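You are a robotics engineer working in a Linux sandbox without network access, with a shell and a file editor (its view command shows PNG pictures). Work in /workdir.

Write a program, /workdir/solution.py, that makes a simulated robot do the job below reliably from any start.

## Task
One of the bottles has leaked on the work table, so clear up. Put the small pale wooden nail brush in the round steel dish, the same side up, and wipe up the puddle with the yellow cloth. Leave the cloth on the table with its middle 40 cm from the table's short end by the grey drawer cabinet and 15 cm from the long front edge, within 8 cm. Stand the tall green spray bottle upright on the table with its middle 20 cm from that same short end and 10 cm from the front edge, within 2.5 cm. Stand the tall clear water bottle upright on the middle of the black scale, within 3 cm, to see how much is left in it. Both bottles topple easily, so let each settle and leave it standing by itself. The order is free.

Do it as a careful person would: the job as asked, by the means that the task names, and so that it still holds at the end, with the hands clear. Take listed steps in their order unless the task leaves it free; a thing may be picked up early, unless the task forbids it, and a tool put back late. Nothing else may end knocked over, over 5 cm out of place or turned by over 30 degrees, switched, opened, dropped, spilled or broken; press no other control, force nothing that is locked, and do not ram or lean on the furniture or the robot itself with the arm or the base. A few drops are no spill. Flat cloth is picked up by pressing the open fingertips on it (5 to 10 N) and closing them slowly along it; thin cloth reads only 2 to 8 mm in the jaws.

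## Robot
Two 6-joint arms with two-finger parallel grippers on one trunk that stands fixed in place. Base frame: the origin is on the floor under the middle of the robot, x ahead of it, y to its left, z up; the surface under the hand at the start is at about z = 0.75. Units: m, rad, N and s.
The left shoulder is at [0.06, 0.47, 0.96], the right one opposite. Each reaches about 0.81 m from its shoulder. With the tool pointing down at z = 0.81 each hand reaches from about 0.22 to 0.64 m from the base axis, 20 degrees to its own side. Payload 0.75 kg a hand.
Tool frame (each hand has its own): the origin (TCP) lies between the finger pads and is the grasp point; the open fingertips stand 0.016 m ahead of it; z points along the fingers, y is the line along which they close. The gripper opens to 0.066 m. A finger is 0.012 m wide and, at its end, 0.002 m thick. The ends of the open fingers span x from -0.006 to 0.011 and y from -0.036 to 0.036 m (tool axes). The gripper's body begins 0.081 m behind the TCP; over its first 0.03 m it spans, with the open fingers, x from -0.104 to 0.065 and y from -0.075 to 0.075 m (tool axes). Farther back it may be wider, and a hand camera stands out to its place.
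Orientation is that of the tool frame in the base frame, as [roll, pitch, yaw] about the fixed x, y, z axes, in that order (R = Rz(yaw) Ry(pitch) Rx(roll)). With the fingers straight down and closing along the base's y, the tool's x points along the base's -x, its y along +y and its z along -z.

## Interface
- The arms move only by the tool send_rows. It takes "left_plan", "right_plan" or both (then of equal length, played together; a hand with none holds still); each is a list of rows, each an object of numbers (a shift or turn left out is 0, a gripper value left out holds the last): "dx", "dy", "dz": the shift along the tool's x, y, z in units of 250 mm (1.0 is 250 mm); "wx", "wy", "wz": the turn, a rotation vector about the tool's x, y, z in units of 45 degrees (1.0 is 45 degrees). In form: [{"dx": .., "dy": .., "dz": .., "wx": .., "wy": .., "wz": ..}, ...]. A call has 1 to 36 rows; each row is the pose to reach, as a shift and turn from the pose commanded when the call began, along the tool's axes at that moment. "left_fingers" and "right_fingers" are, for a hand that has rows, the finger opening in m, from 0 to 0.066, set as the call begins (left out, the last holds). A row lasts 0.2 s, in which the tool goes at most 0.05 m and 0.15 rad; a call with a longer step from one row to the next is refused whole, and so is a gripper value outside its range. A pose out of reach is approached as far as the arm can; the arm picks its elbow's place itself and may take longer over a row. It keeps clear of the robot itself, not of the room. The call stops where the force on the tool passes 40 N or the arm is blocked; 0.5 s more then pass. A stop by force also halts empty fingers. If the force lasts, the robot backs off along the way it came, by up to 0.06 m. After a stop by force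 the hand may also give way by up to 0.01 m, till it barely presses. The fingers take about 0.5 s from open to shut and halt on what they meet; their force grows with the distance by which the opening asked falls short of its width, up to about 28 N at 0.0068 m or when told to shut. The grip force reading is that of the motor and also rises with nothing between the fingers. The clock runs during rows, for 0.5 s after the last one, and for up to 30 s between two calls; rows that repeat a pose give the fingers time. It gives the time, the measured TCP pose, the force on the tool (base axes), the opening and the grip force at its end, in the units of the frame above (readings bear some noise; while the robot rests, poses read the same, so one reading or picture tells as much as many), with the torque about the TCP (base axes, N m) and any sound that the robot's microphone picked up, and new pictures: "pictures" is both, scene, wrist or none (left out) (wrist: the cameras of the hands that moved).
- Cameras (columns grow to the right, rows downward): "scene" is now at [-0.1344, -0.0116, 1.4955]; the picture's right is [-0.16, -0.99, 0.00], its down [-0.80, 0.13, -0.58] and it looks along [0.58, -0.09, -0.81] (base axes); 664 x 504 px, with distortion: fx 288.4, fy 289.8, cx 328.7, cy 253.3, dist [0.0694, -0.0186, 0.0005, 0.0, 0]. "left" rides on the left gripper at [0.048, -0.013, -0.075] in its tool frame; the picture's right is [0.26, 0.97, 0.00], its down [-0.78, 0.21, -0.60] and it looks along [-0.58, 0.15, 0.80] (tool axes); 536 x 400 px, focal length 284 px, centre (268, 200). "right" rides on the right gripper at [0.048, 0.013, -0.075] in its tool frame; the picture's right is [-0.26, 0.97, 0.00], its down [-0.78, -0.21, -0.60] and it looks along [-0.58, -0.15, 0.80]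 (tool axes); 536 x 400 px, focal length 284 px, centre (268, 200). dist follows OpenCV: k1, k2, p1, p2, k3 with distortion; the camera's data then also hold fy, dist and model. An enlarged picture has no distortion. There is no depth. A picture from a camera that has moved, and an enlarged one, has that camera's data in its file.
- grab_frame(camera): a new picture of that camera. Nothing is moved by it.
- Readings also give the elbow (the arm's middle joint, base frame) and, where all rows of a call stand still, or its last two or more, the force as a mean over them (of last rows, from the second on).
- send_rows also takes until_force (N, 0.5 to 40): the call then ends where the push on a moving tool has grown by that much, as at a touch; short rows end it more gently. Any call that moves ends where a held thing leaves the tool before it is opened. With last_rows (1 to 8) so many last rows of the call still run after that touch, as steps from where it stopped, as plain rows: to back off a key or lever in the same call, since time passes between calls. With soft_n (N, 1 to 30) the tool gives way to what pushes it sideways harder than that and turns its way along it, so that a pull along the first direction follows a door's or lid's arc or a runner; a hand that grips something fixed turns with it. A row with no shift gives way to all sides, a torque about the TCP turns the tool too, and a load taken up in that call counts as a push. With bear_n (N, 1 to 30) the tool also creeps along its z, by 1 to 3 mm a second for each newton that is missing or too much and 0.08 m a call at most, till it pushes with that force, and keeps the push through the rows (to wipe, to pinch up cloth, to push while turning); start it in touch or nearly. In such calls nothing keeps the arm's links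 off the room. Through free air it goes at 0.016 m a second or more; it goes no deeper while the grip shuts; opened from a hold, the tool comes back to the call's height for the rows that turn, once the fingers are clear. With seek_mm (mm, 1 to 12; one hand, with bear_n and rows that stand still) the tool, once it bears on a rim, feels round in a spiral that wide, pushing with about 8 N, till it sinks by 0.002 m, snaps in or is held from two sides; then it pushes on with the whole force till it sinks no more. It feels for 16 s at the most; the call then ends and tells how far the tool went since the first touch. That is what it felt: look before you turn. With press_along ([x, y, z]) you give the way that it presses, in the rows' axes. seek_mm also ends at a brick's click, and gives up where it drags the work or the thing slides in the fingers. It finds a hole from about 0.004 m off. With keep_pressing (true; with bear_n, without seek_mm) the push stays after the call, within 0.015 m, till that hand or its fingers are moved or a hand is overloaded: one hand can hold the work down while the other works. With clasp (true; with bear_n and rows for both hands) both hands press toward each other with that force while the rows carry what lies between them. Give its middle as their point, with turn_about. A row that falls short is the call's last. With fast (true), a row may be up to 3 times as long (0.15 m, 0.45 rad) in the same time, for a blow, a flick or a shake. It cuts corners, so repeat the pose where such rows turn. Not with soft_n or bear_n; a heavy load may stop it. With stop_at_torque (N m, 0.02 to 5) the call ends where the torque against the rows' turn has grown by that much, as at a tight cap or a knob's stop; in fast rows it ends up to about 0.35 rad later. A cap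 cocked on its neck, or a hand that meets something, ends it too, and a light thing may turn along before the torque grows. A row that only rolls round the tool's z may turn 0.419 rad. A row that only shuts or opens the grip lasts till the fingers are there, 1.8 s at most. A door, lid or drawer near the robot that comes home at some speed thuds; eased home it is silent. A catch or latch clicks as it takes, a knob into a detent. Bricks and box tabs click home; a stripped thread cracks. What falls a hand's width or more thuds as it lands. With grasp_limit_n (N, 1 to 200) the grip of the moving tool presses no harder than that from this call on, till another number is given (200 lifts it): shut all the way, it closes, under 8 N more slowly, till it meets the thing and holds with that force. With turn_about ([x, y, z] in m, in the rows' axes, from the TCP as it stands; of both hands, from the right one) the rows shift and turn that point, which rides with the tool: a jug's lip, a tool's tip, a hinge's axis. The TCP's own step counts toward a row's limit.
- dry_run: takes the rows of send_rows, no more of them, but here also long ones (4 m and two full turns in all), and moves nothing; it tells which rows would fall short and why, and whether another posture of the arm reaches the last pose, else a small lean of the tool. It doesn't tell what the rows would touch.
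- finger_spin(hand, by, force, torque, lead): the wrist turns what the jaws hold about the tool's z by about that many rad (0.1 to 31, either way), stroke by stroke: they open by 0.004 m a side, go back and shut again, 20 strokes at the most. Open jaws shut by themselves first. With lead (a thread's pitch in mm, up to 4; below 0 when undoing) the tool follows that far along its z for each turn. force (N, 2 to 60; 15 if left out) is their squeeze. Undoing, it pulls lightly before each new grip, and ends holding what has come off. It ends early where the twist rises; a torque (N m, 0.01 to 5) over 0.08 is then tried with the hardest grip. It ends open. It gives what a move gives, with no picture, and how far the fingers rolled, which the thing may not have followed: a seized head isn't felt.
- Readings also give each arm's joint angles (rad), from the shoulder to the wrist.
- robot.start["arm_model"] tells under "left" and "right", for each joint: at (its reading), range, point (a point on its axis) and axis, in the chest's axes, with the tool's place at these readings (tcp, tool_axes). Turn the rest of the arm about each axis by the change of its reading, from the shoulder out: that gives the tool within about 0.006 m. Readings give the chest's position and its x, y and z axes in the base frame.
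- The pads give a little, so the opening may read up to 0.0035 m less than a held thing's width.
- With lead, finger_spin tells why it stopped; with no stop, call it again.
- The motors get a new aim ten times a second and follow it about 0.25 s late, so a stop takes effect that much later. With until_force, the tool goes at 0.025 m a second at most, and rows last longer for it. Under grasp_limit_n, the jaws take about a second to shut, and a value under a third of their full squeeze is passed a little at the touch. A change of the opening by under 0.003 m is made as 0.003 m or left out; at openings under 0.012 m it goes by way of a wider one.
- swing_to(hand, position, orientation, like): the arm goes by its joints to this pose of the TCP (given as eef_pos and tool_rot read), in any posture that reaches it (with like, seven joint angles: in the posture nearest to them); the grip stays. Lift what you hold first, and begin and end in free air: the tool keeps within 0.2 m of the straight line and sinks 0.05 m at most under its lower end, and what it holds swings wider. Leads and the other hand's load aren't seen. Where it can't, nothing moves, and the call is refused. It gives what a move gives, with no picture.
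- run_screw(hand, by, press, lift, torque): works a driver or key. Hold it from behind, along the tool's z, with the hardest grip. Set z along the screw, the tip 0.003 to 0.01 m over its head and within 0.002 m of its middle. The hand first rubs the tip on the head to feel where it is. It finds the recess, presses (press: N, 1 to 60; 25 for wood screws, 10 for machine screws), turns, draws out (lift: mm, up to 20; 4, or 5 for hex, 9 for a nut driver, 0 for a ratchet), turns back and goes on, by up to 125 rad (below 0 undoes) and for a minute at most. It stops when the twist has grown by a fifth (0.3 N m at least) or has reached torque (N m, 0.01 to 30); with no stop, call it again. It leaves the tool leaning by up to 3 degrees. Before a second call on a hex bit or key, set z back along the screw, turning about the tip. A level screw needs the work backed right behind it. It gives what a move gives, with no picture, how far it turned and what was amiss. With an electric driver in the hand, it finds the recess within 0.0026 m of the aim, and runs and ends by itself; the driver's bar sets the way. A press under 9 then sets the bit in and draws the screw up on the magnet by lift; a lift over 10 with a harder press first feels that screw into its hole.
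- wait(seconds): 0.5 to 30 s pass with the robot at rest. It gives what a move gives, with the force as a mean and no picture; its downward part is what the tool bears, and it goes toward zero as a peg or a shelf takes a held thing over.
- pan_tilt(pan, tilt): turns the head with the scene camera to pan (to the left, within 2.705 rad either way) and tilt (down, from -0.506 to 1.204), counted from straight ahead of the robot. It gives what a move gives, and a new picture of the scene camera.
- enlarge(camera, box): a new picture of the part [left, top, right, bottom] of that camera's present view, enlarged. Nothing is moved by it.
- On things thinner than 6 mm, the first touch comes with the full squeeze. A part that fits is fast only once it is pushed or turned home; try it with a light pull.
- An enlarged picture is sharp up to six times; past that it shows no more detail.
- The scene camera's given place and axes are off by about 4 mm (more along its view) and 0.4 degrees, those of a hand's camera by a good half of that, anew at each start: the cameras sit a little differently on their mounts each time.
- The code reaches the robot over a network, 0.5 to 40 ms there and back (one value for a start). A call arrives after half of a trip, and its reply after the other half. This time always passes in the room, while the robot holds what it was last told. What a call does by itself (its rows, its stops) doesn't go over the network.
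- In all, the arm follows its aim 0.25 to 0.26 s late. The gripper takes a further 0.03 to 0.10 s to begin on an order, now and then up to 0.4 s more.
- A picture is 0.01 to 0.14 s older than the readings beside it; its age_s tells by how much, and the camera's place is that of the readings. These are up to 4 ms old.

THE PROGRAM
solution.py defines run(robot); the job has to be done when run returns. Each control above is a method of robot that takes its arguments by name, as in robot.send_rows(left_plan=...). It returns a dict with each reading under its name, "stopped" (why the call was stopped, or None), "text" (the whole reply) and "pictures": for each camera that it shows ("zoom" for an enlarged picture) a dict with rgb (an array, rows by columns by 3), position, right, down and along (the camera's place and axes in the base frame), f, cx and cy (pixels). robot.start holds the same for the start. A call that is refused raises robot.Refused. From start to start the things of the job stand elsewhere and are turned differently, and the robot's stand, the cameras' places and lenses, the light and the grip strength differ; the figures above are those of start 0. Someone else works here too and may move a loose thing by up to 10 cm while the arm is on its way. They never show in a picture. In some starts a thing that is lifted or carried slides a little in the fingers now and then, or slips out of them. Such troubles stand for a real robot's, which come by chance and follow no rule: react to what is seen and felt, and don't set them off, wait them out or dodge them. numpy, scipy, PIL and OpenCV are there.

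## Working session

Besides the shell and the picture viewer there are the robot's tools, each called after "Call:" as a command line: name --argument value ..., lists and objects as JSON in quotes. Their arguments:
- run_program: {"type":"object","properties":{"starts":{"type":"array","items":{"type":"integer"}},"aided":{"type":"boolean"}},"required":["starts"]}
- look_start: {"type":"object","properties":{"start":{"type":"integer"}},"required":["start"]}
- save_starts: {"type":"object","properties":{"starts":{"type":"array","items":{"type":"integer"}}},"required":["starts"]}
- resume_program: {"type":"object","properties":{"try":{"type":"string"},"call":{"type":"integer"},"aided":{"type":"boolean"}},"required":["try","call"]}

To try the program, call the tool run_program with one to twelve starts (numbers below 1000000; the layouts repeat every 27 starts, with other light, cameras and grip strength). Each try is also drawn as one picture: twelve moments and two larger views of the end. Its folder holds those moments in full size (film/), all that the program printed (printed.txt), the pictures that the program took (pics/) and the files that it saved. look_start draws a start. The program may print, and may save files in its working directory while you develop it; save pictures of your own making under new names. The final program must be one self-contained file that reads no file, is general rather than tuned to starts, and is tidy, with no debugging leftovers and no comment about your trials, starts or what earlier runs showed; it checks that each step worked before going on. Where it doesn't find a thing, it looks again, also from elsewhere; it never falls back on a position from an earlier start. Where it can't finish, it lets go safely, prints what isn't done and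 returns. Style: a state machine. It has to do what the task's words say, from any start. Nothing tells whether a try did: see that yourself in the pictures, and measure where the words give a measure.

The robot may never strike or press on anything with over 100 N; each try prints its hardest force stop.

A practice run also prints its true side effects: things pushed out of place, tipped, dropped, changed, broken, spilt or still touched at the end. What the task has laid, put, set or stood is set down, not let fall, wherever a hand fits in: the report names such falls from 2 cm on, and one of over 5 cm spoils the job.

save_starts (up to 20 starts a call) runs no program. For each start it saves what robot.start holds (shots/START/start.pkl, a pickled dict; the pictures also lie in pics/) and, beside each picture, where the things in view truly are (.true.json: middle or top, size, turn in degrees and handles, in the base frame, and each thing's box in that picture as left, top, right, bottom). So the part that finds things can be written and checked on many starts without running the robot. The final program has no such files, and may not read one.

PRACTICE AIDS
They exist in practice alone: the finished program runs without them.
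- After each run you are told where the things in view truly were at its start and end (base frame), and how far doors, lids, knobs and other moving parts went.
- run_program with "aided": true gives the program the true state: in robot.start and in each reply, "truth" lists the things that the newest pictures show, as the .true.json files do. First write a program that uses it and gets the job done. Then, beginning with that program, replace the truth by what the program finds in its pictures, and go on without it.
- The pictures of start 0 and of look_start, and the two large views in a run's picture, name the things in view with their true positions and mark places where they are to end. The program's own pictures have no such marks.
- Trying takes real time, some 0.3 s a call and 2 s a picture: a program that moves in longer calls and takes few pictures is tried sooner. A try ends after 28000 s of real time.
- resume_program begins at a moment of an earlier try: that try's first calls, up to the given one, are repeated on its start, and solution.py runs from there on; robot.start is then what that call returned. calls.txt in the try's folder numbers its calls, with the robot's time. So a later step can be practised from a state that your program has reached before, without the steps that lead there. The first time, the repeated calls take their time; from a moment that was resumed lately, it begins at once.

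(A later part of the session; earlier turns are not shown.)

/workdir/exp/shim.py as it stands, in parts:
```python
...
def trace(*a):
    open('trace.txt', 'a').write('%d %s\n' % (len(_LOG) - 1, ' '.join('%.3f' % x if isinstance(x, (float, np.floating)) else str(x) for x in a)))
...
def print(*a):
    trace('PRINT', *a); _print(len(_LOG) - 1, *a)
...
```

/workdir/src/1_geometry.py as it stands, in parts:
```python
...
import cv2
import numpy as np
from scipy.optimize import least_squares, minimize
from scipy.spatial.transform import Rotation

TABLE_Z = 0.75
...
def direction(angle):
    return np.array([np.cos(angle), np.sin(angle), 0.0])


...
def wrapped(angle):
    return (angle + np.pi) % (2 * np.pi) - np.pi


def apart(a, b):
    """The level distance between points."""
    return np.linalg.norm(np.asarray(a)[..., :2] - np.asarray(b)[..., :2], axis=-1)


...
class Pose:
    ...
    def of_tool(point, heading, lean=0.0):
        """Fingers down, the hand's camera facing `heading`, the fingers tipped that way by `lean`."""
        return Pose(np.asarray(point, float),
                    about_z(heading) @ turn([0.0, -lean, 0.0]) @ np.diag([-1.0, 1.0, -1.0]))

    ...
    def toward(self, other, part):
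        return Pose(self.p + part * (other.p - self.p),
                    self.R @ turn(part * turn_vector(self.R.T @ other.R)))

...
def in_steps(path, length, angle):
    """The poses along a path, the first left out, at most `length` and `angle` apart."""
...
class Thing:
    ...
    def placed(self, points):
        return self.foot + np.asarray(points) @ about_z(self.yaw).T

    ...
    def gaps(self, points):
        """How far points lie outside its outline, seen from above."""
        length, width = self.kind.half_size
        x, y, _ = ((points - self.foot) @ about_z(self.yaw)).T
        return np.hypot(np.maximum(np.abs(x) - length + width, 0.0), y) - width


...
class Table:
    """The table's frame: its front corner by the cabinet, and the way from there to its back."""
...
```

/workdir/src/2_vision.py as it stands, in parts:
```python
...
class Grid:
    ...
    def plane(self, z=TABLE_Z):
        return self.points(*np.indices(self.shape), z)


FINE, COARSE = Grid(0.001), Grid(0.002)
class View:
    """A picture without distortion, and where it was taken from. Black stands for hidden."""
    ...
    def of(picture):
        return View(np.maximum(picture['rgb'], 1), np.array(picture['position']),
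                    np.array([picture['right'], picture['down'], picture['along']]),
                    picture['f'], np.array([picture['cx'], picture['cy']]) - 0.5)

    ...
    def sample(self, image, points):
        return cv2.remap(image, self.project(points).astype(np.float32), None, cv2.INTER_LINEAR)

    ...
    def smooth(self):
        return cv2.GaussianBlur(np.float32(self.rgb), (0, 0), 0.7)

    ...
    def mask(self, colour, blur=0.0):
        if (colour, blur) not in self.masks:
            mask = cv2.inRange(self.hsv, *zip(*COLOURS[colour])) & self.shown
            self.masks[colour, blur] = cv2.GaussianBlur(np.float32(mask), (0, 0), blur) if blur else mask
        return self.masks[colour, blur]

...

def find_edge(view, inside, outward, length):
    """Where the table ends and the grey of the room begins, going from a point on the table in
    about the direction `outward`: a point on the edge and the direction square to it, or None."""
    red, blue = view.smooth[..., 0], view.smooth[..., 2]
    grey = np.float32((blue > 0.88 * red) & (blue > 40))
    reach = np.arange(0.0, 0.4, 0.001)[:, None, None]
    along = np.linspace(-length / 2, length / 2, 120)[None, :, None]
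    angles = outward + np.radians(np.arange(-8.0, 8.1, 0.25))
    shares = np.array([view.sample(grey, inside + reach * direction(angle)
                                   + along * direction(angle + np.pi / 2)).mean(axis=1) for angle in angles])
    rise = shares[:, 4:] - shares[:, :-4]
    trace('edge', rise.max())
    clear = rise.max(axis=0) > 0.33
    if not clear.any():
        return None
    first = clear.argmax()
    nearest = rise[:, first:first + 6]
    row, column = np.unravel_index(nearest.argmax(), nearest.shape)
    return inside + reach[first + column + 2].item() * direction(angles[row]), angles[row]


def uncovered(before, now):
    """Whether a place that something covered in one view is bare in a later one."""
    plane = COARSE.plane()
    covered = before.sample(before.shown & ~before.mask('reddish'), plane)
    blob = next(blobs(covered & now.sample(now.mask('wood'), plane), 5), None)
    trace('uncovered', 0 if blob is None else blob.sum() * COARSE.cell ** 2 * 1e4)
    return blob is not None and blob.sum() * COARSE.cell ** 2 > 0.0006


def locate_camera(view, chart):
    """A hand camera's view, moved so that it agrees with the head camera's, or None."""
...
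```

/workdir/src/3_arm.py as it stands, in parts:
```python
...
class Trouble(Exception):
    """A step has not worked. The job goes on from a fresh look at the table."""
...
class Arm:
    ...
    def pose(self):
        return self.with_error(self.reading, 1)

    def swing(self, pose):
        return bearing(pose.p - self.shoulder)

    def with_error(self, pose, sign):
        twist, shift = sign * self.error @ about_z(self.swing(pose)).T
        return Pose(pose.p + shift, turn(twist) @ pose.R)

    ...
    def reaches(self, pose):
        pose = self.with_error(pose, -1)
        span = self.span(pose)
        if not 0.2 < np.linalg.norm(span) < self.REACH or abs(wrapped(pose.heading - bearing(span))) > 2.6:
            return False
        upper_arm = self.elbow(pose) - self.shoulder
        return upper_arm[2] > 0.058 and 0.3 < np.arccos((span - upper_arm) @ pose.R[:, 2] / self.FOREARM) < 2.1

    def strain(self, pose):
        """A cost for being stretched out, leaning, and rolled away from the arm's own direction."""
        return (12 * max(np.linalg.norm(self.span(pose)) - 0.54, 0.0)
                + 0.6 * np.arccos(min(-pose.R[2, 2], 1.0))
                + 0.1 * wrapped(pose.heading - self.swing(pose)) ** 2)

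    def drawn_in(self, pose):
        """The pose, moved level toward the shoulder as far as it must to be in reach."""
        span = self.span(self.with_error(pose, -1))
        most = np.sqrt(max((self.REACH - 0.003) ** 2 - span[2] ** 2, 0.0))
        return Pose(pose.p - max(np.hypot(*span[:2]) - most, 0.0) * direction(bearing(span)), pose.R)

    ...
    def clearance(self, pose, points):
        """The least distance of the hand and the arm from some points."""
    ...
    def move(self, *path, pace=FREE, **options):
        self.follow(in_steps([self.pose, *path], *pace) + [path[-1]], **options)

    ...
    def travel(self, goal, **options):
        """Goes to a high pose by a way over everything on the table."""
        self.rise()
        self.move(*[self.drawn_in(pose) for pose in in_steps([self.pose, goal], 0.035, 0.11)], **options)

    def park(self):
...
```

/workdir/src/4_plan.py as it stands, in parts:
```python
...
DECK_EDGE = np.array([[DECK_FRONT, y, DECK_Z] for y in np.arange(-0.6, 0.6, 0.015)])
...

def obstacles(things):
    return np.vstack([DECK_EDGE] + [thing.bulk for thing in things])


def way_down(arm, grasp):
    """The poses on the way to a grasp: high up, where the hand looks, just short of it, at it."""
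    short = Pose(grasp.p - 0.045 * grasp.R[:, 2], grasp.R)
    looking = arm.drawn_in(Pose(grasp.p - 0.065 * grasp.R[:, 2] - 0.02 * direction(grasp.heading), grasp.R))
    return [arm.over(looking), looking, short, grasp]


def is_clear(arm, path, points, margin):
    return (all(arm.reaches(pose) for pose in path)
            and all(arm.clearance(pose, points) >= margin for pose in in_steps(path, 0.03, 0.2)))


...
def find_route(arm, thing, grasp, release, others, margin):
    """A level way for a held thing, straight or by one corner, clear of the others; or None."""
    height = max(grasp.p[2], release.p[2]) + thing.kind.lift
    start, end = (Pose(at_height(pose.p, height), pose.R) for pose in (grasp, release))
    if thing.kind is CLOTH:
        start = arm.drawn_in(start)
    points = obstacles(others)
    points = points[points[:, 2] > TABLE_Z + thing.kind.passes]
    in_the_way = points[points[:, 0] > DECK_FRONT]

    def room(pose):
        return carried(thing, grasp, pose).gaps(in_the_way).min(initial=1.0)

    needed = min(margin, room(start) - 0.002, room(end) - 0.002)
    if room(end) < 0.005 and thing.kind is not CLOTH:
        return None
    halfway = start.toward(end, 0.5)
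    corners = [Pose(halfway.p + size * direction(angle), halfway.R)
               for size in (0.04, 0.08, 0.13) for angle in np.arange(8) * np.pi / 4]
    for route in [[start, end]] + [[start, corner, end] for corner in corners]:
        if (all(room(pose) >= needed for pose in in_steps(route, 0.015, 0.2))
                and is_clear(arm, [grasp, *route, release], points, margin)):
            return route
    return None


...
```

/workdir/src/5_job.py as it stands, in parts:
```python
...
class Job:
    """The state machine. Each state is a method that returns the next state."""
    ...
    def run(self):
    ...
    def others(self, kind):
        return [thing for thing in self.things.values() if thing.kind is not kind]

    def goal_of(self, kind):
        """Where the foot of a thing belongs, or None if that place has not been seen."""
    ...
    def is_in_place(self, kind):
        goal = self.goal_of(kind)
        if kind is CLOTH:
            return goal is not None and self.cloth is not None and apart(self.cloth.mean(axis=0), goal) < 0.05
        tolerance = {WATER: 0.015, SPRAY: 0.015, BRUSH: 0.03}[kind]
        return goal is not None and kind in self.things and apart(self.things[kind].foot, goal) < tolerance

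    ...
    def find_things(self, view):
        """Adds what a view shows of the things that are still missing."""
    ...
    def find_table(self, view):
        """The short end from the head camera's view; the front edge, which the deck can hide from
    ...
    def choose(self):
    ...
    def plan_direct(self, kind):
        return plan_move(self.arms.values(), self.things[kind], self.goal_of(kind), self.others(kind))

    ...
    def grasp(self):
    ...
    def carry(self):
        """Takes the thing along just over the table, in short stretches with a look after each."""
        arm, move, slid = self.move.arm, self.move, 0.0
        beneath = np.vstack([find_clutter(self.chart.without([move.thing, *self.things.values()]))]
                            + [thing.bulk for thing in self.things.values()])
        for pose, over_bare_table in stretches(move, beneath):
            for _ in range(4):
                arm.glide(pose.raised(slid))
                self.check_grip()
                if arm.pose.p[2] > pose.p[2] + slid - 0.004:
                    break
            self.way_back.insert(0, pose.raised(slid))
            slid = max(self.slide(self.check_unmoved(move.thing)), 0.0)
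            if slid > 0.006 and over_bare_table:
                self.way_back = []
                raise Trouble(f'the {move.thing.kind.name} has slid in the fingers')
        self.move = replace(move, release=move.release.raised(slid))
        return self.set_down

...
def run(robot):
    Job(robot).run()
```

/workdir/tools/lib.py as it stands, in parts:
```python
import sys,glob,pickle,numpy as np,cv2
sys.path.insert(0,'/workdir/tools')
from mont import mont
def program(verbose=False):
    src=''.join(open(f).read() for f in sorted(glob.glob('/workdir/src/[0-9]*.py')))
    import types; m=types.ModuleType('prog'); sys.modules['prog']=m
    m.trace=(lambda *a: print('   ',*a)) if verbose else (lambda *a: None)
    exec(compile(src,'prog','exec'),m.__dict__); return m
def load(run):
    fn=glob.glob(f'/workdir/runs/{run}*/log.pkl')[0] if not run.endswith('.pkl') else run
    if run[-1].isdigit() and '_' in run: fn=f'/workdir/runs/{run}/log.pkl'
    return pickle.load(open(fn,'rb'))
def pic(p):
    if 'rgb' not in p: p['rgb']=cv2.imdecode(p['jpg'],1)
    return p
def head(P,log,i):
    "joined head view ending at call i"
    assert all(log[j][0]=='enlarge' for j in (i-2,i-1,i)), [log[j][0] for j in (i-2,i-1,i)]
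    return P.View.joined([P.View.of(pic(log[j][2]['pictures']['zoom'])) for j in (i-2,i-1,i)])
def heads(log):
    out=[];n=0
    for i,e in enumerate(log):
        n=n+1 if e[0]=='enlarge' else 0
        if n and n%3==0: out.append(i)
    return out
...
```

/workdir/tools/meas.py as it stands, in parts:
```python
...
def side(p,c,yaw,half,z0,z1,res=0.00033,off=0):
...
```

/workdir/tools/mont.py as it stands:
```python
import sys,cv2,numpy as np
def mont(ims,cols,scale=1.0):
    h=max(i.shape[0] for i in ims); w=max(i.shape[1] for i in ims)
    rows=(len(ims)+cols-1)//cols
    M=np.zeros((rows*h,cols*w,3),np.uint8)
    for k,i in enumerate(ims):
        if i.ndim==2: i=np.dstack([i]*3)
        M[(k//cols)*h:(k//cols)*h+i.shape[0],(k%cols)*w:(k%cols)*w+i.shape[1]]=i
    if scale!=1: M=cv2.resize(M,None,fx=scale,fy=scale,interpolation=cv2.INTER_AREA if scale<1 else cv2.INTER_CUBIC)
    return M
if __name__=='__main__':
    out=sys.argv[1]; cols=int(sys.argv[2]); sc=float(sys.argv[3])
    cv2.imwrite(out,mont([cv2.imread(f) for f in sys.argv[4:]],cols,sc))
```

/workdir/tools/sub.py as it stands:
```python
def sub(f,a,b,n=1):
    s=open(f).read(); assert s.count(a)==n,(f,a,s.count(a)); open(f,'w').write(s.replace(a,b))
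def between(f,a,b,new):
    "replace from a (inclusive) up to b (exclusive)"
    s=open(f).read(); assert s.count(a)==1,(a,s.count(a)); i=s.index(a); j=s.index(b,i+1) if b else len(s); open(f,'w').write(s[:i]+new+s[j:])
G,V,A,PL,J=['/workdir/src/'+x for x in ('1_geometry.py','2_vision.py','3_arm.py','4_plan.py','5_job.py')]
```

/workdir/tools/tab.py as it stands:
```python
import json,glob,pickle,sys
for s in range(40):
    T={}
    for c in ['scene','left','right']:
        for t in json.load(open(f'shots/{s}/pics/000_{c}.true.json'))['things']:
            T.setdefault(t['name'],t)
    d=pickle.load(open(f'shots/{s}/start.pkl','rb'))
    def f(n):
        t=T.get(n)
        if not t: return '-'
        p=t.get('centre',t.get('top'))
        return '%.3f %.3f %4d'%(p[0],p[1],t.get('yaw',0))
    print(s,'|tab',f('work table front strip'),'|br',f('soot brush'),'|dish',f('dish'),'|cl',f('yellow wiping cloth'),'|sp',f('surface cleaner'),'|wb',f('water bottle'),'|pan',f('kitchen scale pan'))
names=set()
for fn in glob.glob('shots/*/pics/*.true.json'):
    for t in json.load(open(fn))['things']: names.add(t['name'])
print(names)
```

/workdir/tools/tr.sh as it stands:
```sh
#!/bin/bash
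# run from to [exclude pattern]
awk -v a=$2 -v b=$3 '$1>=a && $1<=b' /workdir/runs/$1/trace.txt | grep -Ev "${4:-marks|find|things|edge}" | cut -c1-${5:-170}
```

View /workdir/v/a.png

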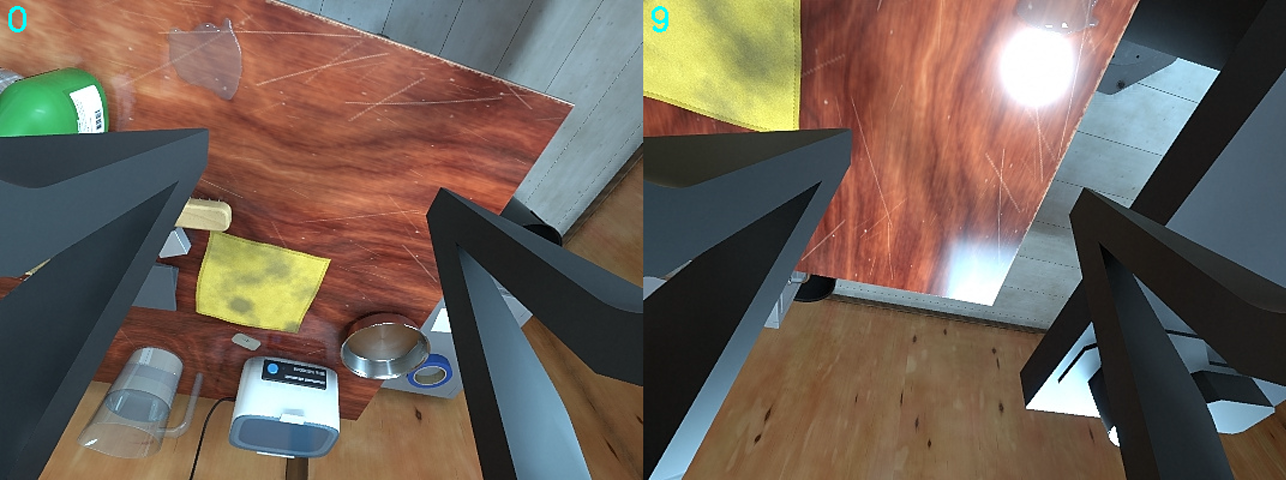

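```bash
cd /workdir && cat > /tmp/edit2.py <<'EOF'
import sys; sys.path.insert(0,'/workdir/tools')
from sub import *
between(V,"def find_edge(view","def uncovered(",'''def find_edge(view, inside, outward, length):
    """Where the wood ends and the grey of the room begins, going from a point on the table in
    about the direction `outward`: a point on the edge and the direction square to it, or None."""
    reach = np.arange(0.0, 0.4, 0.001)[:, None, None]
    along = np.linspace(-length / 2, length / 2, 120)[None, :, None]
    angles = outward + np.radians(np.arange(-8.0, 8.1, 0.25))
    red, blue = view.smooth[..., 0], view.smooth[..., 2]
    masks = np.float32(np.dstack([(blue > 0.88 * red) & (blue > 40), view.mask('wood') > 0]))
    grey, wood = np.array([view.sample(masks, inside + reach * direction(angle) + along * direction(angle + np.pi / 2))
                           .mean(axis=1) for angle in angles]).transpose(2, 0, 1)
    wood_beyond = sliding_window_view(wood[:, 8:], 30, axis=1).max(axis=2)
    rise = (grey[:, 4:-33] - grey[:, :-37]) * (wood_beyond < 0.15)      # a lamp's glare has wood beyond it
    trace('edge', rise.max())
    clear = rise.max(axis=0) > 0.33
    if not clear.any():
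        return None
    first = clear.argmax()
    nearest = rise[:, first:first + 6]
    row, column = np.unravel_index(nearest.argmax(), nearest.shape)
    return inside + reach[first + column + 2].item() * direction(angles[row]), angles[row]


''')
sub(G,"import numpy as np\n","import numpy as np\nfrom numpy.lib.stride_tricks import sliding_window_view\n")
sub(PL,"""    return (all(arm.reaches(pose) for pose in path)
            and all(arm.clearance(pose, points) >= margin for pose in in_steps(path, 0.03, 0.2)))""",
"""    poses = path[:1] + in_steps(path, 0.03, 0.2)
    return all(map(arm.reaches, poses)) and all(arm.clearance(pose, points) >= margin for pose in poses[1:])""")
sub(A,"""    def with_error(self, pose, sign):""",'''    def roll(self, pose):
        return wrapped(pose.heading - self.swing(pose))

    def with_error(self, pose, sign):''')
sub(A,"0.1 * wrapped(pose.heading - self.swing(pose)) ** 2)","0.1 * self.roll(pose) ** 2)")
sub(A,"""        \"\"\"Goes to a high pose by a way over everything on the table.\"\"\"
        self.rise()
        self.move(*[self.drawn_in(pose) for pose in in_steps([self.pose, goal], 0.035, 0.11)], **options)
""",'''        """Goes to a high pose over everything on the table, rolling the way that the wrist can."""
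        self.rise()
        halfway = self.pose.toward(goal, 0.5)
        roll = (self.link.readings[f'{self.side}_joint angles'][-1] + self.roll(goal)) / 2
        path = [self.pose, Pose.of_tool(halfway.p, self.swing(halfway) + roll), goal]
        self.move(*[self.drawn_in(pose) for pose in in_steps(path, 0.035, 0.11)], **options)
''')
sub(J,"""                    break
            self.way_back.insert""","""                    break
            if apart(arm.pose.p, pose.p) > 0.02:
                raise Trouble(f'the {arm.side} hand does not get along its way')
            self.way_back.insert""")
EOF
python /tmp/edit2.py && cat > tools/t_edge.py <<'EOF'
import sys,time,glob; sys.path.insert(0,'/workdir/tools')
from lib import *
P=program()
np.set_printoptions(precision=1,suppress=True,linewidth=200)
class R:
    Refused=Exception
for fn in sorted(f for a in sys.argv[1:] for f in glob.glob(f'/workdir/runs/{a}*/log.pkl')):
    log=load(fn); name=fn.split('/')[-2]
    R.start=log[0][2]; J=P.Job(R); h=heads(log)[0]
    J.chart=head(P,log,h); J.find_things(J.chart)
    i=next(i for i,e in enumerate(log) if e[0]=='grab_frame')
    v=P.locate_camera(P.View.of(pic(log[i][2]['pictures']['left'])),J.chart)
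    J.find_table(v)
    w=J.things[P.WATER].foot
    print(name,(J.table.corner-w-[-0.17,0.6,0])[:2]*1e3 if J.table else None,J.table and round(np.degrees(J.table.inward),2))
EOF
python tools/t_edge.py 011 014; cat > /tmp/dbg.py <<'EOF'
import sys; sys.path.insert(0,'/workdir/tools')
from lib import *
P=program(); np.set_printoptions(precision=3,suppress=True)
class R: Refused=Exception
log=load('014_start23'); R.start=log[0][2]; J=P.Job(R); J.chart=head(P,log,73); J.find_things(J.chart)
arm=J.arms['left']; t=J.things[P.BRUSH]; goal=J.goal_of(P.BRUSH); pts=P.obstacles(J.others(P.BRUSH))
for lean in P.LEANS:
    g=P.Pose.of_tool(t.placed(t.kind.grip),-0.2,lean); r=P.Pose.of_tool(goal+[0,0,0.025],-0.2,lean)
    print(lean,[(arm.reaches(p),round(arm.clearance(p,pts),3)) for p in P.way_down(arm,g)],[(arm.reaches(p),round(arm.clearance(p,pts),3)) for p in P.way_down(arm,r)])
print(J.plan_direct(P.BRUSH))
EOF
python /tmp/dbg.py | sed 's/np.True_/T/g;s/np.False_/F/g;s/np.float64//g'
```

```text
011_start0 [2.1 0.8] 0.0
011_start1 [ 8.3 -0.5] -0.5
011_start109 [5.5 0.1] -0.25
011_start12 [3.1 0.8] 0.0
011_start17 [10.   1.9] -0.75
011_start19 [11.1 -3.5] -0.5
011_start22 [10.4  6.7] -0.5
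011_start23 [ 9.6 -3.3] -0.5
011_start3 [ 7.6 -1.6] -0.25
011_start4 [6.8 5.1] -0.75
011_start6 [ 8.4 -6. ] -0.5
014_start0 [ 1.1 -0.4] 0.25
014_start22 [9.5 6.5] -0.5
014_start23 [10.8 -3.4] -0.5
014_start24 [6.3 1.8] -0.5
0.0 [(T, (0.137)), (T, (0.063)), (T, (0.056)), (T, (0.051))] [(T, (0.137)), (T, (0.049)), (False, (0.046)), (False, (0.009))]
0.15 [(T, (0.137)), (T, (0.068)), (T, (0.063)), (T, (0.053))] [(T, (0.137)), (T, (0.049)), (T, (0.043)), (T, (0.008))]
-0.15 [(T, (0.13)), (T, (0.057)), (T, (0.051)), (T, (0.051))] [(T, (0.137)), (T, (0.045)), (False, (0.045)), (False, (0.008))]
0.3 [(T, (0.137)), (T, (0.077)), (T, (0.068)), (T, (0.057))] [(T, (0.137)), (T, (0.044)), (T, (0.04)), (T, (0.006))]
-0.3 [(T, (0.135)), (T, (0.052)), (T, (0.051)), (T, (0.051))] [(T, (0.137)), (T, (0.044)), (False, (0.042)), (False, (0.007))]
0.45 [(T, (0.137)), (T, (0.088)), (T, (0.076)), (F, (0.064))] [(T, (0.137)), (T, (0.038)), (T, (0.037)), (T, (0.005))]
-0.45 [(F, (0.131)), (T, (0.051)), (T, (0.051)), (T, (0.051))] [(F, (0.137)), (T, (0.058)), (False, (0.039)), (False, (0.008))]
0.55 [(T, (0.137)), (F, (0.085)), (F, (0.082)), (F, (0.071))] [(T, (0.137)), (T, (0.034)), (T, (0.035)), (T, (0.005))]
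None
```

```bash
cd /workdir && python - <<'EOF'
import sys; sys.path.insert(0,'/workdir/tools')
from sub import *
sub(PL,"""def obstacles(things):
    return np.vstack([DECK_EDGE] + [thing.bulk for thing in things])
""","""def obstacles(things, lowest=0.016):
    points = np.vstack([DECK_EDGE] + [thing.bulk for thing in things])
    return points[points[:, 2] > TABLE_Z + lowest]
""")
sub(PL,"""    points = obstacles(others)
    points = points[points[:, 2] > TABLE_Z + thing.kind.passes]
""","""    points = obstacles(others, thing.kind.passes)
""")
EOF
cat > tools/t_all.py <<'EOF'
# plan every layout from the true places
import sys,time,glob,json,pickle; sys.path.insert(0,'/workdir/tools')
from lib import *
import subprocess,re
P=program()
class R: Refused=Exception
log=load('014_start23'); R.start=log[0][2]
rows=subprocess.run(['python','/workdir/tools/tab.py'],capture_output=True,text=True).stdout.split('\n')[:27]
def fake_spots(J,d):
    def f(chart,table,puddle):
        g=P.COARSE.plane()[::12,::12].reshape(-1,3)
        ok=(g[:,0]>0.29+d[0])&(g[:,0]<0.455+d[0])&(g[:,1]<0.37+d[1])&(g[:,1]>-0.2+d[1])
        for t in J.things.values(): ok&=t.gaps(g)>0.05
        return [(s,30*max(0.055-P.apart(s,puddle).min(initial=1.),0.)) for s in g[ok]]
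    return f
def job(row):
    f={w.split()[0]:np.array(w.split()[1:],float) for w in row.split('|')[2:]}
    J=P.Job(R); d=f['wb'][:2]-[0.39,-0.18]
    T=lambda k,v,yaw=None:P.Thing(k,np.r_[v[:2],0.75],np.radians(v[2]) if yaw is None else yaw)
    J.things={P.BRUSH:T(P.BRUSH,f['br']),P.DISH:T(P.DISH,f['dish']),P.SPRAY:T(P.SPRAY,f['sp']),P.WATER:T(P.WATER,f['wb'],0.),P.SCALE:T(P.SCALE,f['pan']-[0.018,0,0],0.)}
    J.table=P.Table(np.r_[d+[0.22,0.42],0.75],0.)
    g=P.COARSE.plane().reshape(-1,3); J.cloth=g[(abs(g[:,:2]-f['cl'][:2])<0.088).all(1)]
    J.puddle=J.wet=g[P.apart(g,d+[0.29,0.02])<0.035]
    P.free_spots=fake_spots(J,d); return J
def play(J):
    s=''
    for i in range(8):
        t0=time.time(); st=J.choose(); m=J.move
        if st==J.finish: s+=' FINISH'; break
        ln=np.arcsin(m.grasp.R[:,2]@P.direction(m.grasp.heading))
        s+=' | %s %s h%.1f l%.2f>%.1f c%.1f'%(m.thing.kind.name[:2],m.arm.side[0],m.grasp.heading,ln,m.release.heading,m.cost)+(' r3' if len(m.route)>2 else '')+(' %.0fs'%(time.time()-t0) if time.time()-t0>2 else '')
        if m.thing.kind is P.CLOTH:
            s+=''.join(' LEFT:'+k.name for k in (P.BRUSH,P.SPRAY,P.WATER) if not J.is_in_place(k)); break
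        J.things[m.thing.kind]=m.goal
        if not J.is_in_place(m.thing.kind): s+=' *'
    return s
if __name__=='__main__':
    for row in rows:
        if len(sys.argv)>1 and row.split()[0] not in sys.argv[1:]: continue
        print(row.split()[0],play(job(row)),flush=True)
EOF
time python tools/t_all.py
```

```text
0  | wa r h0.5 l0.00>0.5 c0.0 | br l h0.4 l0.00>-0.2 c0.6 | sp r h0.0 l0.55>0.9 c1.0 2s * | sp l h-2.2 l0.00>-1.3 c0.3 | cl l h-0.6 l0.55>-1.2 c0.0
1  | wa r h2.1 l0.30>1.2 c1.0 | br l h-1.9 l0.30>-0.7 c1.0 | sp r h0.0 l0.55>0.9 c0.9 * | sp l h-2.2 l0.00>-1.0 c0.6 | cl l h-0.9 l0.30>-0.8 c0.0
2  | wa r h1.6 l0.00>1.3 c0.3 | br l h0.8 l0.00>0.5 c0.5 | sp r h0.0 l0.45>0.3 c0.7 * | sp l h0.3 l0.55>0.3 c1.2 | cl l h-1.5 l0.55>-0.8 c0.0
3  | wa r h0.0 l0.00>0.0 c0.1 | br l h0.8 l0.30>-0.1 c1.0 | sp r h0.0 l0.55>0.9 c1.0 3s * | sp l h-2.2 l0.00>-1.3 c0.3 | cl l h-0.6 l0.55>-1.2 c0.0
4  | wa r h1.0 l0.00>1.0 c0.0 | br l h0.5 l0.00>-0.1 c0.3 | sp r h0.0 l0.55>0.9 c1.2 2s * | sp l h-2.2 l0.00>-1.3 c0.5 | cl l h-0.5 l0.45>0.0 c0.0
5  | wa r h0.5 l0.15>0.5 c0.3 | br l h-1.2 l0.00>-1.2 c0.1 | sp l h0.0 l0.15>0.0 c0.5 | cl l h-1.4 l0.55>-0.8 c0.0
6  | wa r h0.5 l0.00>0.5 c0.1 | br l h0.6 l0.00>0.3 c0.2 | sp l h0.0 l0.15>0.0 c0.4 | cl l h-0.4 l0.30>0.0 c0.0
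7  | wa r h0.5 l0.00>0.5 c0.0 | br l h1.5 l0.00>0.6 c0.7 | sp l h0.0 l0.45>0.0 c0.7 | cl l h-0.5 l0.30>0.0 c0.0
8  | wa r h0.0 l0.00>0.0 c0.1 | br l h0.6 l0.00>0.6 c0.6 | sp r h0.0 l0.55>0.9 c1.1 3s * | sp l h-2.2 l0.00>-1.3 c0.3 | cl l h-0.6 l0.55>-1.2 c0.0
9  | wa r h0.5 l0.00>0.5 c0.0 | br l h-0.6 l0.00>-0.6 c0.0 | sp l h0.0 l0.45>0.0 c0.9 | cl l h-1.0 l0.45>0.0 c0.0
10  | wa r h0.5 l0.00>0.5 c0.1 | br l h0.8 l0.30>0.2 c1.1 | sp l h0.0 l0.55>0.0 c1.1 | cl l h-1.0 l0.45>-0.8 c0.0
11  | wa r h1.0 l0.00>1.0 c0.0 | br l h0.2 l0.00>0.8 c0.2 | sp l h0.0 l0.45>0.0 c1.0 | cl l h-1.0 l0.45>0.0 c0.0
12  | wa r h1.0 l0.00>1.0 c0.0 | br l h-0.2 l0.00>-0.2 c0.2 | sp r h0.0 l0.55>0.9 c1.2 * | sp l h-2.2 l0.00>-1.3 c0.5 | cl l h-0.5 l0.45>0.0 c0.0
13  | wa r h0.5 l0.15>0.5 c0.3 | sp l h0.0 l0.55>0.0 c1.0 r3 | br l h-0.8 l0.00>-1.1 c0.1 r3 | cl l h-0.9 l0.30>-0.8 c0.0
14  | wa r h1.0 l0.15>1.0 c0.3 | br l h0.5 l0.00>-0.4 c0.6 | sp l h0.0 l0.55>0.0 c1.0 | cl l h-0.9 l0.45>-0.8 c0.0
15  | wa r h1.0 l0.15>1.0 c0.2 | br l h-2.5 l0.00>-1.0 c1.0 | sp r h0.0 l0.55>0.9 c1.1 * | sp l h-2.2 l0.55>-1.3 c1.3 | cl l h-0.5 l0.45>-0.8 c0.0
16  | wa r h0.0 l0.00>0.0 c0.1 | br l h-1.3 l0.00>-1.3 c0.1 | sp r h0.0 l0.55>0.9 c1.0 2s * | sp l h-2.2 l0.00>-1.3 c0.3 | cl l h-0.6 l0.55>-1.2 c0.0
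17  | wa r h0.5 l0.00>0.5 c0.0 | br l h-0.3 l0.00>-0.3 c0.0 | sp l h0.0 l0.30>0.0 c0.7 | cl l h-0.5 l0.15>0.0 c0.0
18  | wa r h0.5 l0.00>0.5 c0.0 | sp l h0.0 l0.00>-0.9 c0.6 r3 | sp l h-0.9 l0.00>-0.9 c0.0 13s * | br l h0.3 l0.00>0.3 c0.1 r3 | sp l h-0.9 l0.00>-0.9 c0.0 | cl l h-0.5 l0.45>0.0 c0.0
19  | wa r h1.0 l0.00>1.0 c0.0 | br l h-1.3 l0.00>-0.4 c0.2 | sp l h0.0 l0.15>0.0 c0.5 | cl l h-0.5 l0.00>0.0 c0.0
20  | wa r h0.5 l0.00>0.5 c0.1 | br l h-0.1 l0.00>2.0 c0.8 | sp l h0.0 l0.30>0.0 c0.5 | cl l h-0.4 l0.30>0.0 c0.0
21  | wa r h1.0 l0.00>1.0 c0.1 | br l h-1.5 l0.30>-0.9 c0.8 | sp r h0.0 l0.55>0.9 c1.0 * | sp l h-2.2 l0.00>-1.3 c0.3 | cl l h-0.6 l0.45>-1.2 c0.0
22  | wa r h0.5 l0.00>0.5 c0.0 | sp l h0.0 l0.00>0.0 c0.1 r3 | br l h-1.1 l-0.30>-0.8 c0.7 r3 | cl l h-0.5 l0.15>0.0 c0.0
23  | wa r h0.5 l0.00>0.5 c0.1 | br l h-0.2 l0.30>-0.2 c0.8 | sp l h0.0 l0.55>0.0 c0.7 | cl l h-1.5 l0.55>-0.8 c0.0
24  | wa r h1.6 l0.00>1.3 c0.3 | br l h-1.4 l0.45>-0.8 c1.5 | sp r h0.0 l0.45>0.9 c0.8 * | sp l h-2.2 l0.45>-1.3 c1.2 | cl l h-1.0 l0.55>-0.8 c0.0
25  | wa r h0.5 l0.00>0.5 c0.0 | br l h-0.1 l0.00>-0.1 c0.0 | sp r h0.0 l0.55>0.9 c1.3 139s * | sp l h-2.2 l0.00>-1.3 c0.5 | cl l h-0.5 l0.45>0.0 c0.0
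26  | wa r h0.5 l0.00>0.5 c0.1 | br l h-0.3 l0.00>-0.0 c0.0 | sp l h0.0 l0.15>0.0 c0.4 | cl l h-0.4 l0.30>0.0 c0.0
real	3m11.347s
user	3m10.683s
sys	0m0.285s
```

```bash
cd /workdir && python -m cProfile -s cumtime tools/t_all.py 25 | head -40
```

```text
25  | wa r h0.5 l0.00>0.5 c0.0 | br l h-0.1 l0.00>-0.1 c0.0 | sp r h0.0 l0.55>0.9 c1.3 224s * | sp l h-2.2 l0.00>-1.3 c0.5 | cl l h-0.5 l0.45>0.0 c0.0
         180904550 function calls (180888158 primitive calls) in 223.188 seconds

   Ordered by: cumulative time

   ncalls  tottime  percall  cumtime  percall filename:lineno(function)
    517/1    0.008    0.000  225.269  225.269 {built-in method builtins.exec}
        1    0.000    0.000  225.269  225.269 t_all.py:1(<module>)
        1    0.000    0.000  224.371  224.371 t_all.py:25(play)
        5    0.000    0.000  224.370   44.874 prog:1084(choose)
      115    0.132    0.001  224.238    1.950 prog:863(plan_move)
        1    0.004    0.004  218.784  218.784 prog:1106(plan_staging)
     2121    0.555    0.000  216.123    0.102 prog:827(find_route)
   106831    1.258    0.000  172.848    0.002 prog:89(in_steps)
  1639158   12.134    0.000  142.625    0.000 prog:80(toward)
  1955221   33.318    0.000  139.540    0.000 prog:32(turn_vector)
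    54718    0.195    0.000   90.969    0.002 prog:816(is_clear)
  1955221   33.681    0.000   68.173    0.000 numeric.py:2373(isclose)
109337/109149    0.392    0.000   47.997    0.000 {built-in method builtins.all}
  1014664    0.651    0.000   35.969    0.000 prog:846(<genexpr>)
   968914    1.316    0.000   35.585    0.000 prog:836(room)
   316063    2.291    0.000   29.252    0.000 prog:84(steps_to)
  7820885   10.178    0.000   27.978    0.000 fromnumeric.py:89(_wrapreduction_any_all)
  5865663    4.409    0.000   26.830    0.000 fromnumeric.py:2589(all)
   968919   14.084    0.000   17.642    0.000 prog:192(gaps)
   968914    3.895    0.000   14.379    0.000 prog:821(carried)
  1790958    1.439    0.000   14.145    0.000 prog:28(turn)
  1955221    5.824    0.000   13.136    0.000 _linalg.py:2380(det)
  8876060   12.465    0.000   12.465    0.000 {method 'reduce' of 'numpy.ufunc' objects}
  1790958   12.261    0.000   12.261    0.000 {Rodrigues}
  3910442    3.801    0.000   10.072    0.000 {method 'all' of 'numpy.generic' objects}
   142687    0.958    0.000    9.318    0.000 prog:652(reaches)
  2135616    5.446    0.000    8.099    0.000 prog:36(about_z)
  1955222    1.592    0.000    7.149    0.000 fromnumeric.py:2477(any)
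  2025950    2.329    0.000    6.361    0.000 prog:73(heading)
  3910443    1.348    0.000    6.275    0.000 _methods.py:66(_all)
  9776105    3.619    0.000    5.797    0.000 numeric.py:2465(<genexpr>)
  1955221    4.019    0.000    5.481    0.000 _twodim_base_impl.py:176(eye)
        4    0.002    0.000    5.475    1.369 prog:1103(plan_direct)
   902840    2.615    0.000    4.775    0.000 _linalg.py:2623(norm)
```

```bash
cd /workdir && cat > tools/slides.py <<'EOF'
import sys,glob,re,numpy as np
# per stretch: z error / true slide / seen slide / tilt
nums=lambda s:[np.array(x.split(),float) for x in re.findall(r'\[([-\d. e]+)\]',s)]
for fn in sorted(f for a in sys.argv[1:] for f in glob.glob(f'/workdir/runs/{a}*/trace.txt')):
    T={};name=None;state=None;rows=[];n=0
    for l in open(fn):
        w=l.split(); i=int(w[0])
        if w[1]=='TRUTH':
            k=' '.join(w[2:4]); tail=l.split(']')[1].split(); T[k]=(nums(l)[0],tail[1])
        if w[1]=='move': name={'water':'water bottle','brush':'soot brush','spray':'surface cleaner','cloth':None}[w[2]]; side=[x for x in w if x in('left','right')][0]; lean=l.split(']')[1].split()[1]
        if w[1]=='state':
            if w[2]=='carry': rows=[]; ref=(T[name][0]-last) if T else 0; t0=i
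            if state=='carry' : print(fn.split('/')[-2][4:].replace('start',''),t0,name[:5],side[0],lean[:4],' '.join(rows),'' if w[2]=='set_down' else '-> '+w[2])
            state=w[2]
        if w[1]=='STOPPED' and state=='carry': rows.append('STOP')
        if w[1]=='at': last=nums(l)[0]; err=nums(l)[1]; n+=1
        if w[1]=='slide':
            d=(T[name][0]-last-ref)*1e3 if T else [0,0,0]
            rows.append('%s%+.0f/%.0f/%.0f/%s'%('*'*(n-1) if rows else '',err[2],-d[2],float(w[2]),T[name][1] if T else '')); n=0
EOF
python tools/slides.py 014; grep -h " last \| down " runs/014*/trace.txt | cut -c1-80
```

```text
0 28 water r 0.00 +2/-1/0/1 +1/-2/0/1 +2/-2/0/1 +2/-3/0/1 +3/-2/1/0 +4/-2/1/1 +3/-2/0/0 
0 95 soot  l 0.00 -0/-1/0/0 +3/-1/0/0 +2/-1/0/0 +0/-1/0/0 +0/-0/0/0 +3/-1/0/0 +1/-0/0/0 +1/-0/0/0 +1/-0/0/0 +0/-1/0/0 
0 172 surfa r 0.55 -3/-0/1/1 +4/-0/1/1 +1/0/1/1 +1/0/1/1 +1/0/1/1 +1/1/4/1 
0 232 surfa l 0.00 -4/0/-1/1 -3/1/0/1 +2/1/0/0 +2/1/-1/0 +3/1/-1/0 +3/1/-1/1 +4/0/-1/0 
22 25 water r 0.00 -0/-0/0/0 +2/-0/0/0 +2/-1/0/1 +3/0/0/1 +4/-0/0/1 +4/-0/0/1 +4/-0/0/1 
22 86 surfa l 0.00 -1/-0/0/1 -1/-1/0/1 -1/-1/0/1 -1/1/0/1 +0/-0/0/1 -0/-0/-1/1 +1/-0/-1/1 +1/0/0/1 +2/1/0/2 +3/1/2/2 +4/1/6/1 -> recover
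22 172 surfa l 0.00 -3/-0/1/1 -0/0/-1/1 +1/0/0/1 +1/0/-1/1 
22 218 soot  l 0.30 -1/-1/-2/0 -1/-1/-4/0 -1/-0/-8/1 -2/-1/-17/0 -2/0/-21/0 
22 269 soot  l 0.00 +0/-1/0/0 -0/-1/-45/0 +0/-2/-45/0 +0/-2/-44/0 +1/-2/-44/0 +1/-1/-45/0 +1/-2/-45/0 +1/-2/-45/0 -0/-1/-44/0 -2/-1/-44/0 -1/-2/-44/0 -0/-1/-44/0 
23 26 water r 0.00 +0/-2/0/0 *+0/-3/0/1 +3/-3/0/0 +3/-2/0/0 +3/-2/0/1 +3/-2/0/0 +4/-1/0/0 
23 89 soot  l 0.00 -3/0/2/1 +1/-0/-11/1 +1/1/-10/0 +1/2/-10/0 
23 137 soot  l 0.45 +1/-0/0/1 +1/0/0/0 -0/0/0/1 +2/2/0/0 +1/2/0/1 +1/3/0/1 +2/2/0/0 ***-17/3/0/1 ***-12/3/0/2 ***-11/2/0/4 ***-12/2/0/5 ***-11/2/0/6 ***-11/3/0/8 
24 26 water r 0.00 -34/-1/-1/3 *+0/0/-1/1 +5/-1/0/0 +4/0/0/1 +5/1/1/1 +5/1/1/1 +6/1/0/1 
24 92 soot  l 0.45 -1/0/0/0 -2/0/0/1 +1/0/0/1 +1/0/0/0 -0/0/0/1 +2/1/-1/0 +3/1/-1/0 -2/1/-2/1 -1/1/-1/0 +1/1/0/1 -1/0/0/1 -0/0/2/1 -0/1/2/1 -1/1/2/1 
25 last 0.914 [ 1.6973 -0.2869  0.    ] 0.000
67 down [-0.5394 -1.4293  4.5093]
92 last 0.862 [-0.3536  0.9998  0.    ] 1.251
148 down [ 2.9326 -1.0514  1.5849]
169 last 0.594 [ 3.6134 -0.7433  0.    ] 1.033
206 down [ 3.1453  2.3964 -1.5497]
229 last 0.694 [-0.2796 -0.3038  0.    ] -0.579
271 down [-1.8743  2.3727 -1.9385]
22 last 0.922 [-0.3851 -0.5002  0.    ] 0.000
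64 down [-0.6746 -1.0272 -3.8888]
83 last 0.751 [0.4536 0.3266 0.    ] 0.628
169 last 0.701 [-6.3608  1.7028  0.    ] 7.774
195 down [-0.5267 -0.0349 -1.8866]
215 last 0.699 [-0.349  -0.2236  0.    ] -0.865
246 down [ 3.8316 -3.2235 -4.1368]
266 last 0.789 [0.3258 0.3372 0.    ] 0.353
332 down [-0.1194  1.2065 -1.3131]
23 last 0.863 [-0.0771 -1.3262  0.    ] 0.000
65 down [-1.0435 -0.7908  3.6742]
86 last 0.833 [0.1168 1.303  0.    ] 1.266
112 down [-0.987   0.0225 -8.4874]
134 last 0.768 [1.2577 1.1798 0.    ] -0.251
224 down [-104.1314 -104.6592  -12.8473]
23 last 0.836 [0.4378 0.1776 0.    ] 0.000
68 down [-2.06   -2.1419 -0.1379]
89 last 0.928 [-1.096  -0.2036  0.    ] 1.544
165 down [ 1.5906  0.2467 -2.6151]
```

```bash
cd /workdir && tools/tr.sh 014_start24 20 42 "marks|find|uncovered"; tools/tr.sh 014_start22 218 280 "marks|find|uncovered|look|things|TRUTH| at "; python - <<'EOF'
import sys; sys.path.insert(0,'/workdir/tools')
from lib import *
ims=[]
for run,idx in (('014_start22',range(215,283)),('014_start23',range(86,100))):
    log=load(run)
    for i in idx:
        if log[i][0]=='grab_frame':
            im=pic(list(log[i][2]['pictures'].values())[0])['rgb'][...,::-1].copy(); cv2.putText(im,run[-2:]+' '+str(i),(5,25),0,0.9,(255,255,0),2); ims.append(im)
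cv2.imwrite('/workdir/v/a.png',mont(ims,4,0.7))
EOF
```

```text
20 at right [ 0.4317 -0.128   1.0004] [-0.3375  0.9147  0.3703] 0.066
21 look right True [ 2.6315 -0.6636 -0.049 ] [-6.7094  6.8028  0.5092]
21 refit 0.829 [0.0636 0.5491 0.    ] 0.000
22 at right [ 0.432  -0.1277  0.955 ] [-0.1114  0.6277  0.0092] 0.066
22 state grasp
23 look right True [ 2.6386 -0.5666 -0.3559] [-6.8549  6.582   1.1024]
23 last 0.836 [0.4378 0.1776 0.    ] 0.000
24 at right [ 0.4325 -0.1282  0.9534] [ 0.5003 -0.1911 -2.2   ] 0.027
25 at right [ 0.4325 -0.1283  0.9533] [ 0.     -0.0986 -0.1   ] 0.027
26 look right True [ 2.672  -0.5968 -0.2877] [-6.6262  6.2568  1.0552]
26 state carry
27 TRUTH water bottle [ 0.443 -0.131  0.98 ] -89.000 1 [0.873, 1.087]
27 at right [ 0.4335 -0.1278  1.0761] [  1.1454   0.6992 -17.9448] 0.027
28 TRUTH water bottle [ 0.439 -0.133  0.974] -88.000 2 [0.866, 1.082]
28 at right [ 0.4318 -0.1282  1.0738] [ -0.555    0.2843 -20.2448] 0.027
29 TRUTH water bottle [ 0.442 -0.131  0.968] -88.000 2 [0.86, 1.076]
29 at right [ 0.4339 -0.1263  1.0639] [  1.545    2.1841 -30.1448] 0.027
30 TRUTH water bottle [ 0.44  -0.132  0.964] -88.000 3 [0.856, 1.073]
30 at right [ 0.4338 -0.1265  1.06  ] [  1.4451   1.9856 -34.0448] 0.027
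31 look right True [ 2.5104 -0.5731  0.8465] [-4.9932  4.5642  1.5088]
34 slide -1.000 1.000 0.618 0.703
35 TRUTH water bottle [ 0.433 -0.156  0.992] -92.000 1 [0.885, 1.099]
35 at right [ 0.4284 -0.1532  1.0885] [-0.7497  1.8838 -5.4912] 0.027
36 TRUTH water bottle [ 0.436 -0.159  0.997] -93.000 1 [0.89, 1.105]
36 at right [ 0.4293 -0.1571  1.0944] [ 0.1524 -1.967   0.4088] 0.027
37 look right True [ 2.5897 -0.5743  0.668 ] [-6.3493  4.7869  0.7355]
40 slide -1.000 1.000 0.626 0.703
41 TRUTH water bottle [ 0.43  -0.184  0.896] -96.000 0 [0.789, 1.002]
41 at right [ 0.4234 -0.1829  0.992 ] [-2.5866 -1.1194  5.0355] 0.027
42 look right True [ 2.6491 -0.6551 -0.3378] [-7.1893  6.5176  0.4713]
218 state carry
223 slide -2.000 36.000 0.577 0.574
228 slide -4.000 36.000 0.570 0.574
233 slide -8.000 36.000 0.611 0.574
238 slide -17.000 36.000 0.612 0.574
243 slide -21.000 36.000 0.639 0.574
243 state set_down
246 down [ 3.8316 -3.2235 -4.1368]
250 state survey
254 state choose
254 state approach
254 move brush left [0.3966 0.1187 0.775 ] -1.138 0.000 [0.538 0.398 0.789] -0.838 2 0.543
261 refit 0.934 [-3.577  -0.3074  0.    ] 0.585
263 refit 0.922 [0.1932 0.3416 0.    ] -0.212
265 state grasp
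266 last 0.789 [0.3258 0.3372 0.    ] 0.353
269 state carry
274 slide 0.000 39.000 0.557 0.567
279 slide -45.000 39.000 0.774 0.567
```

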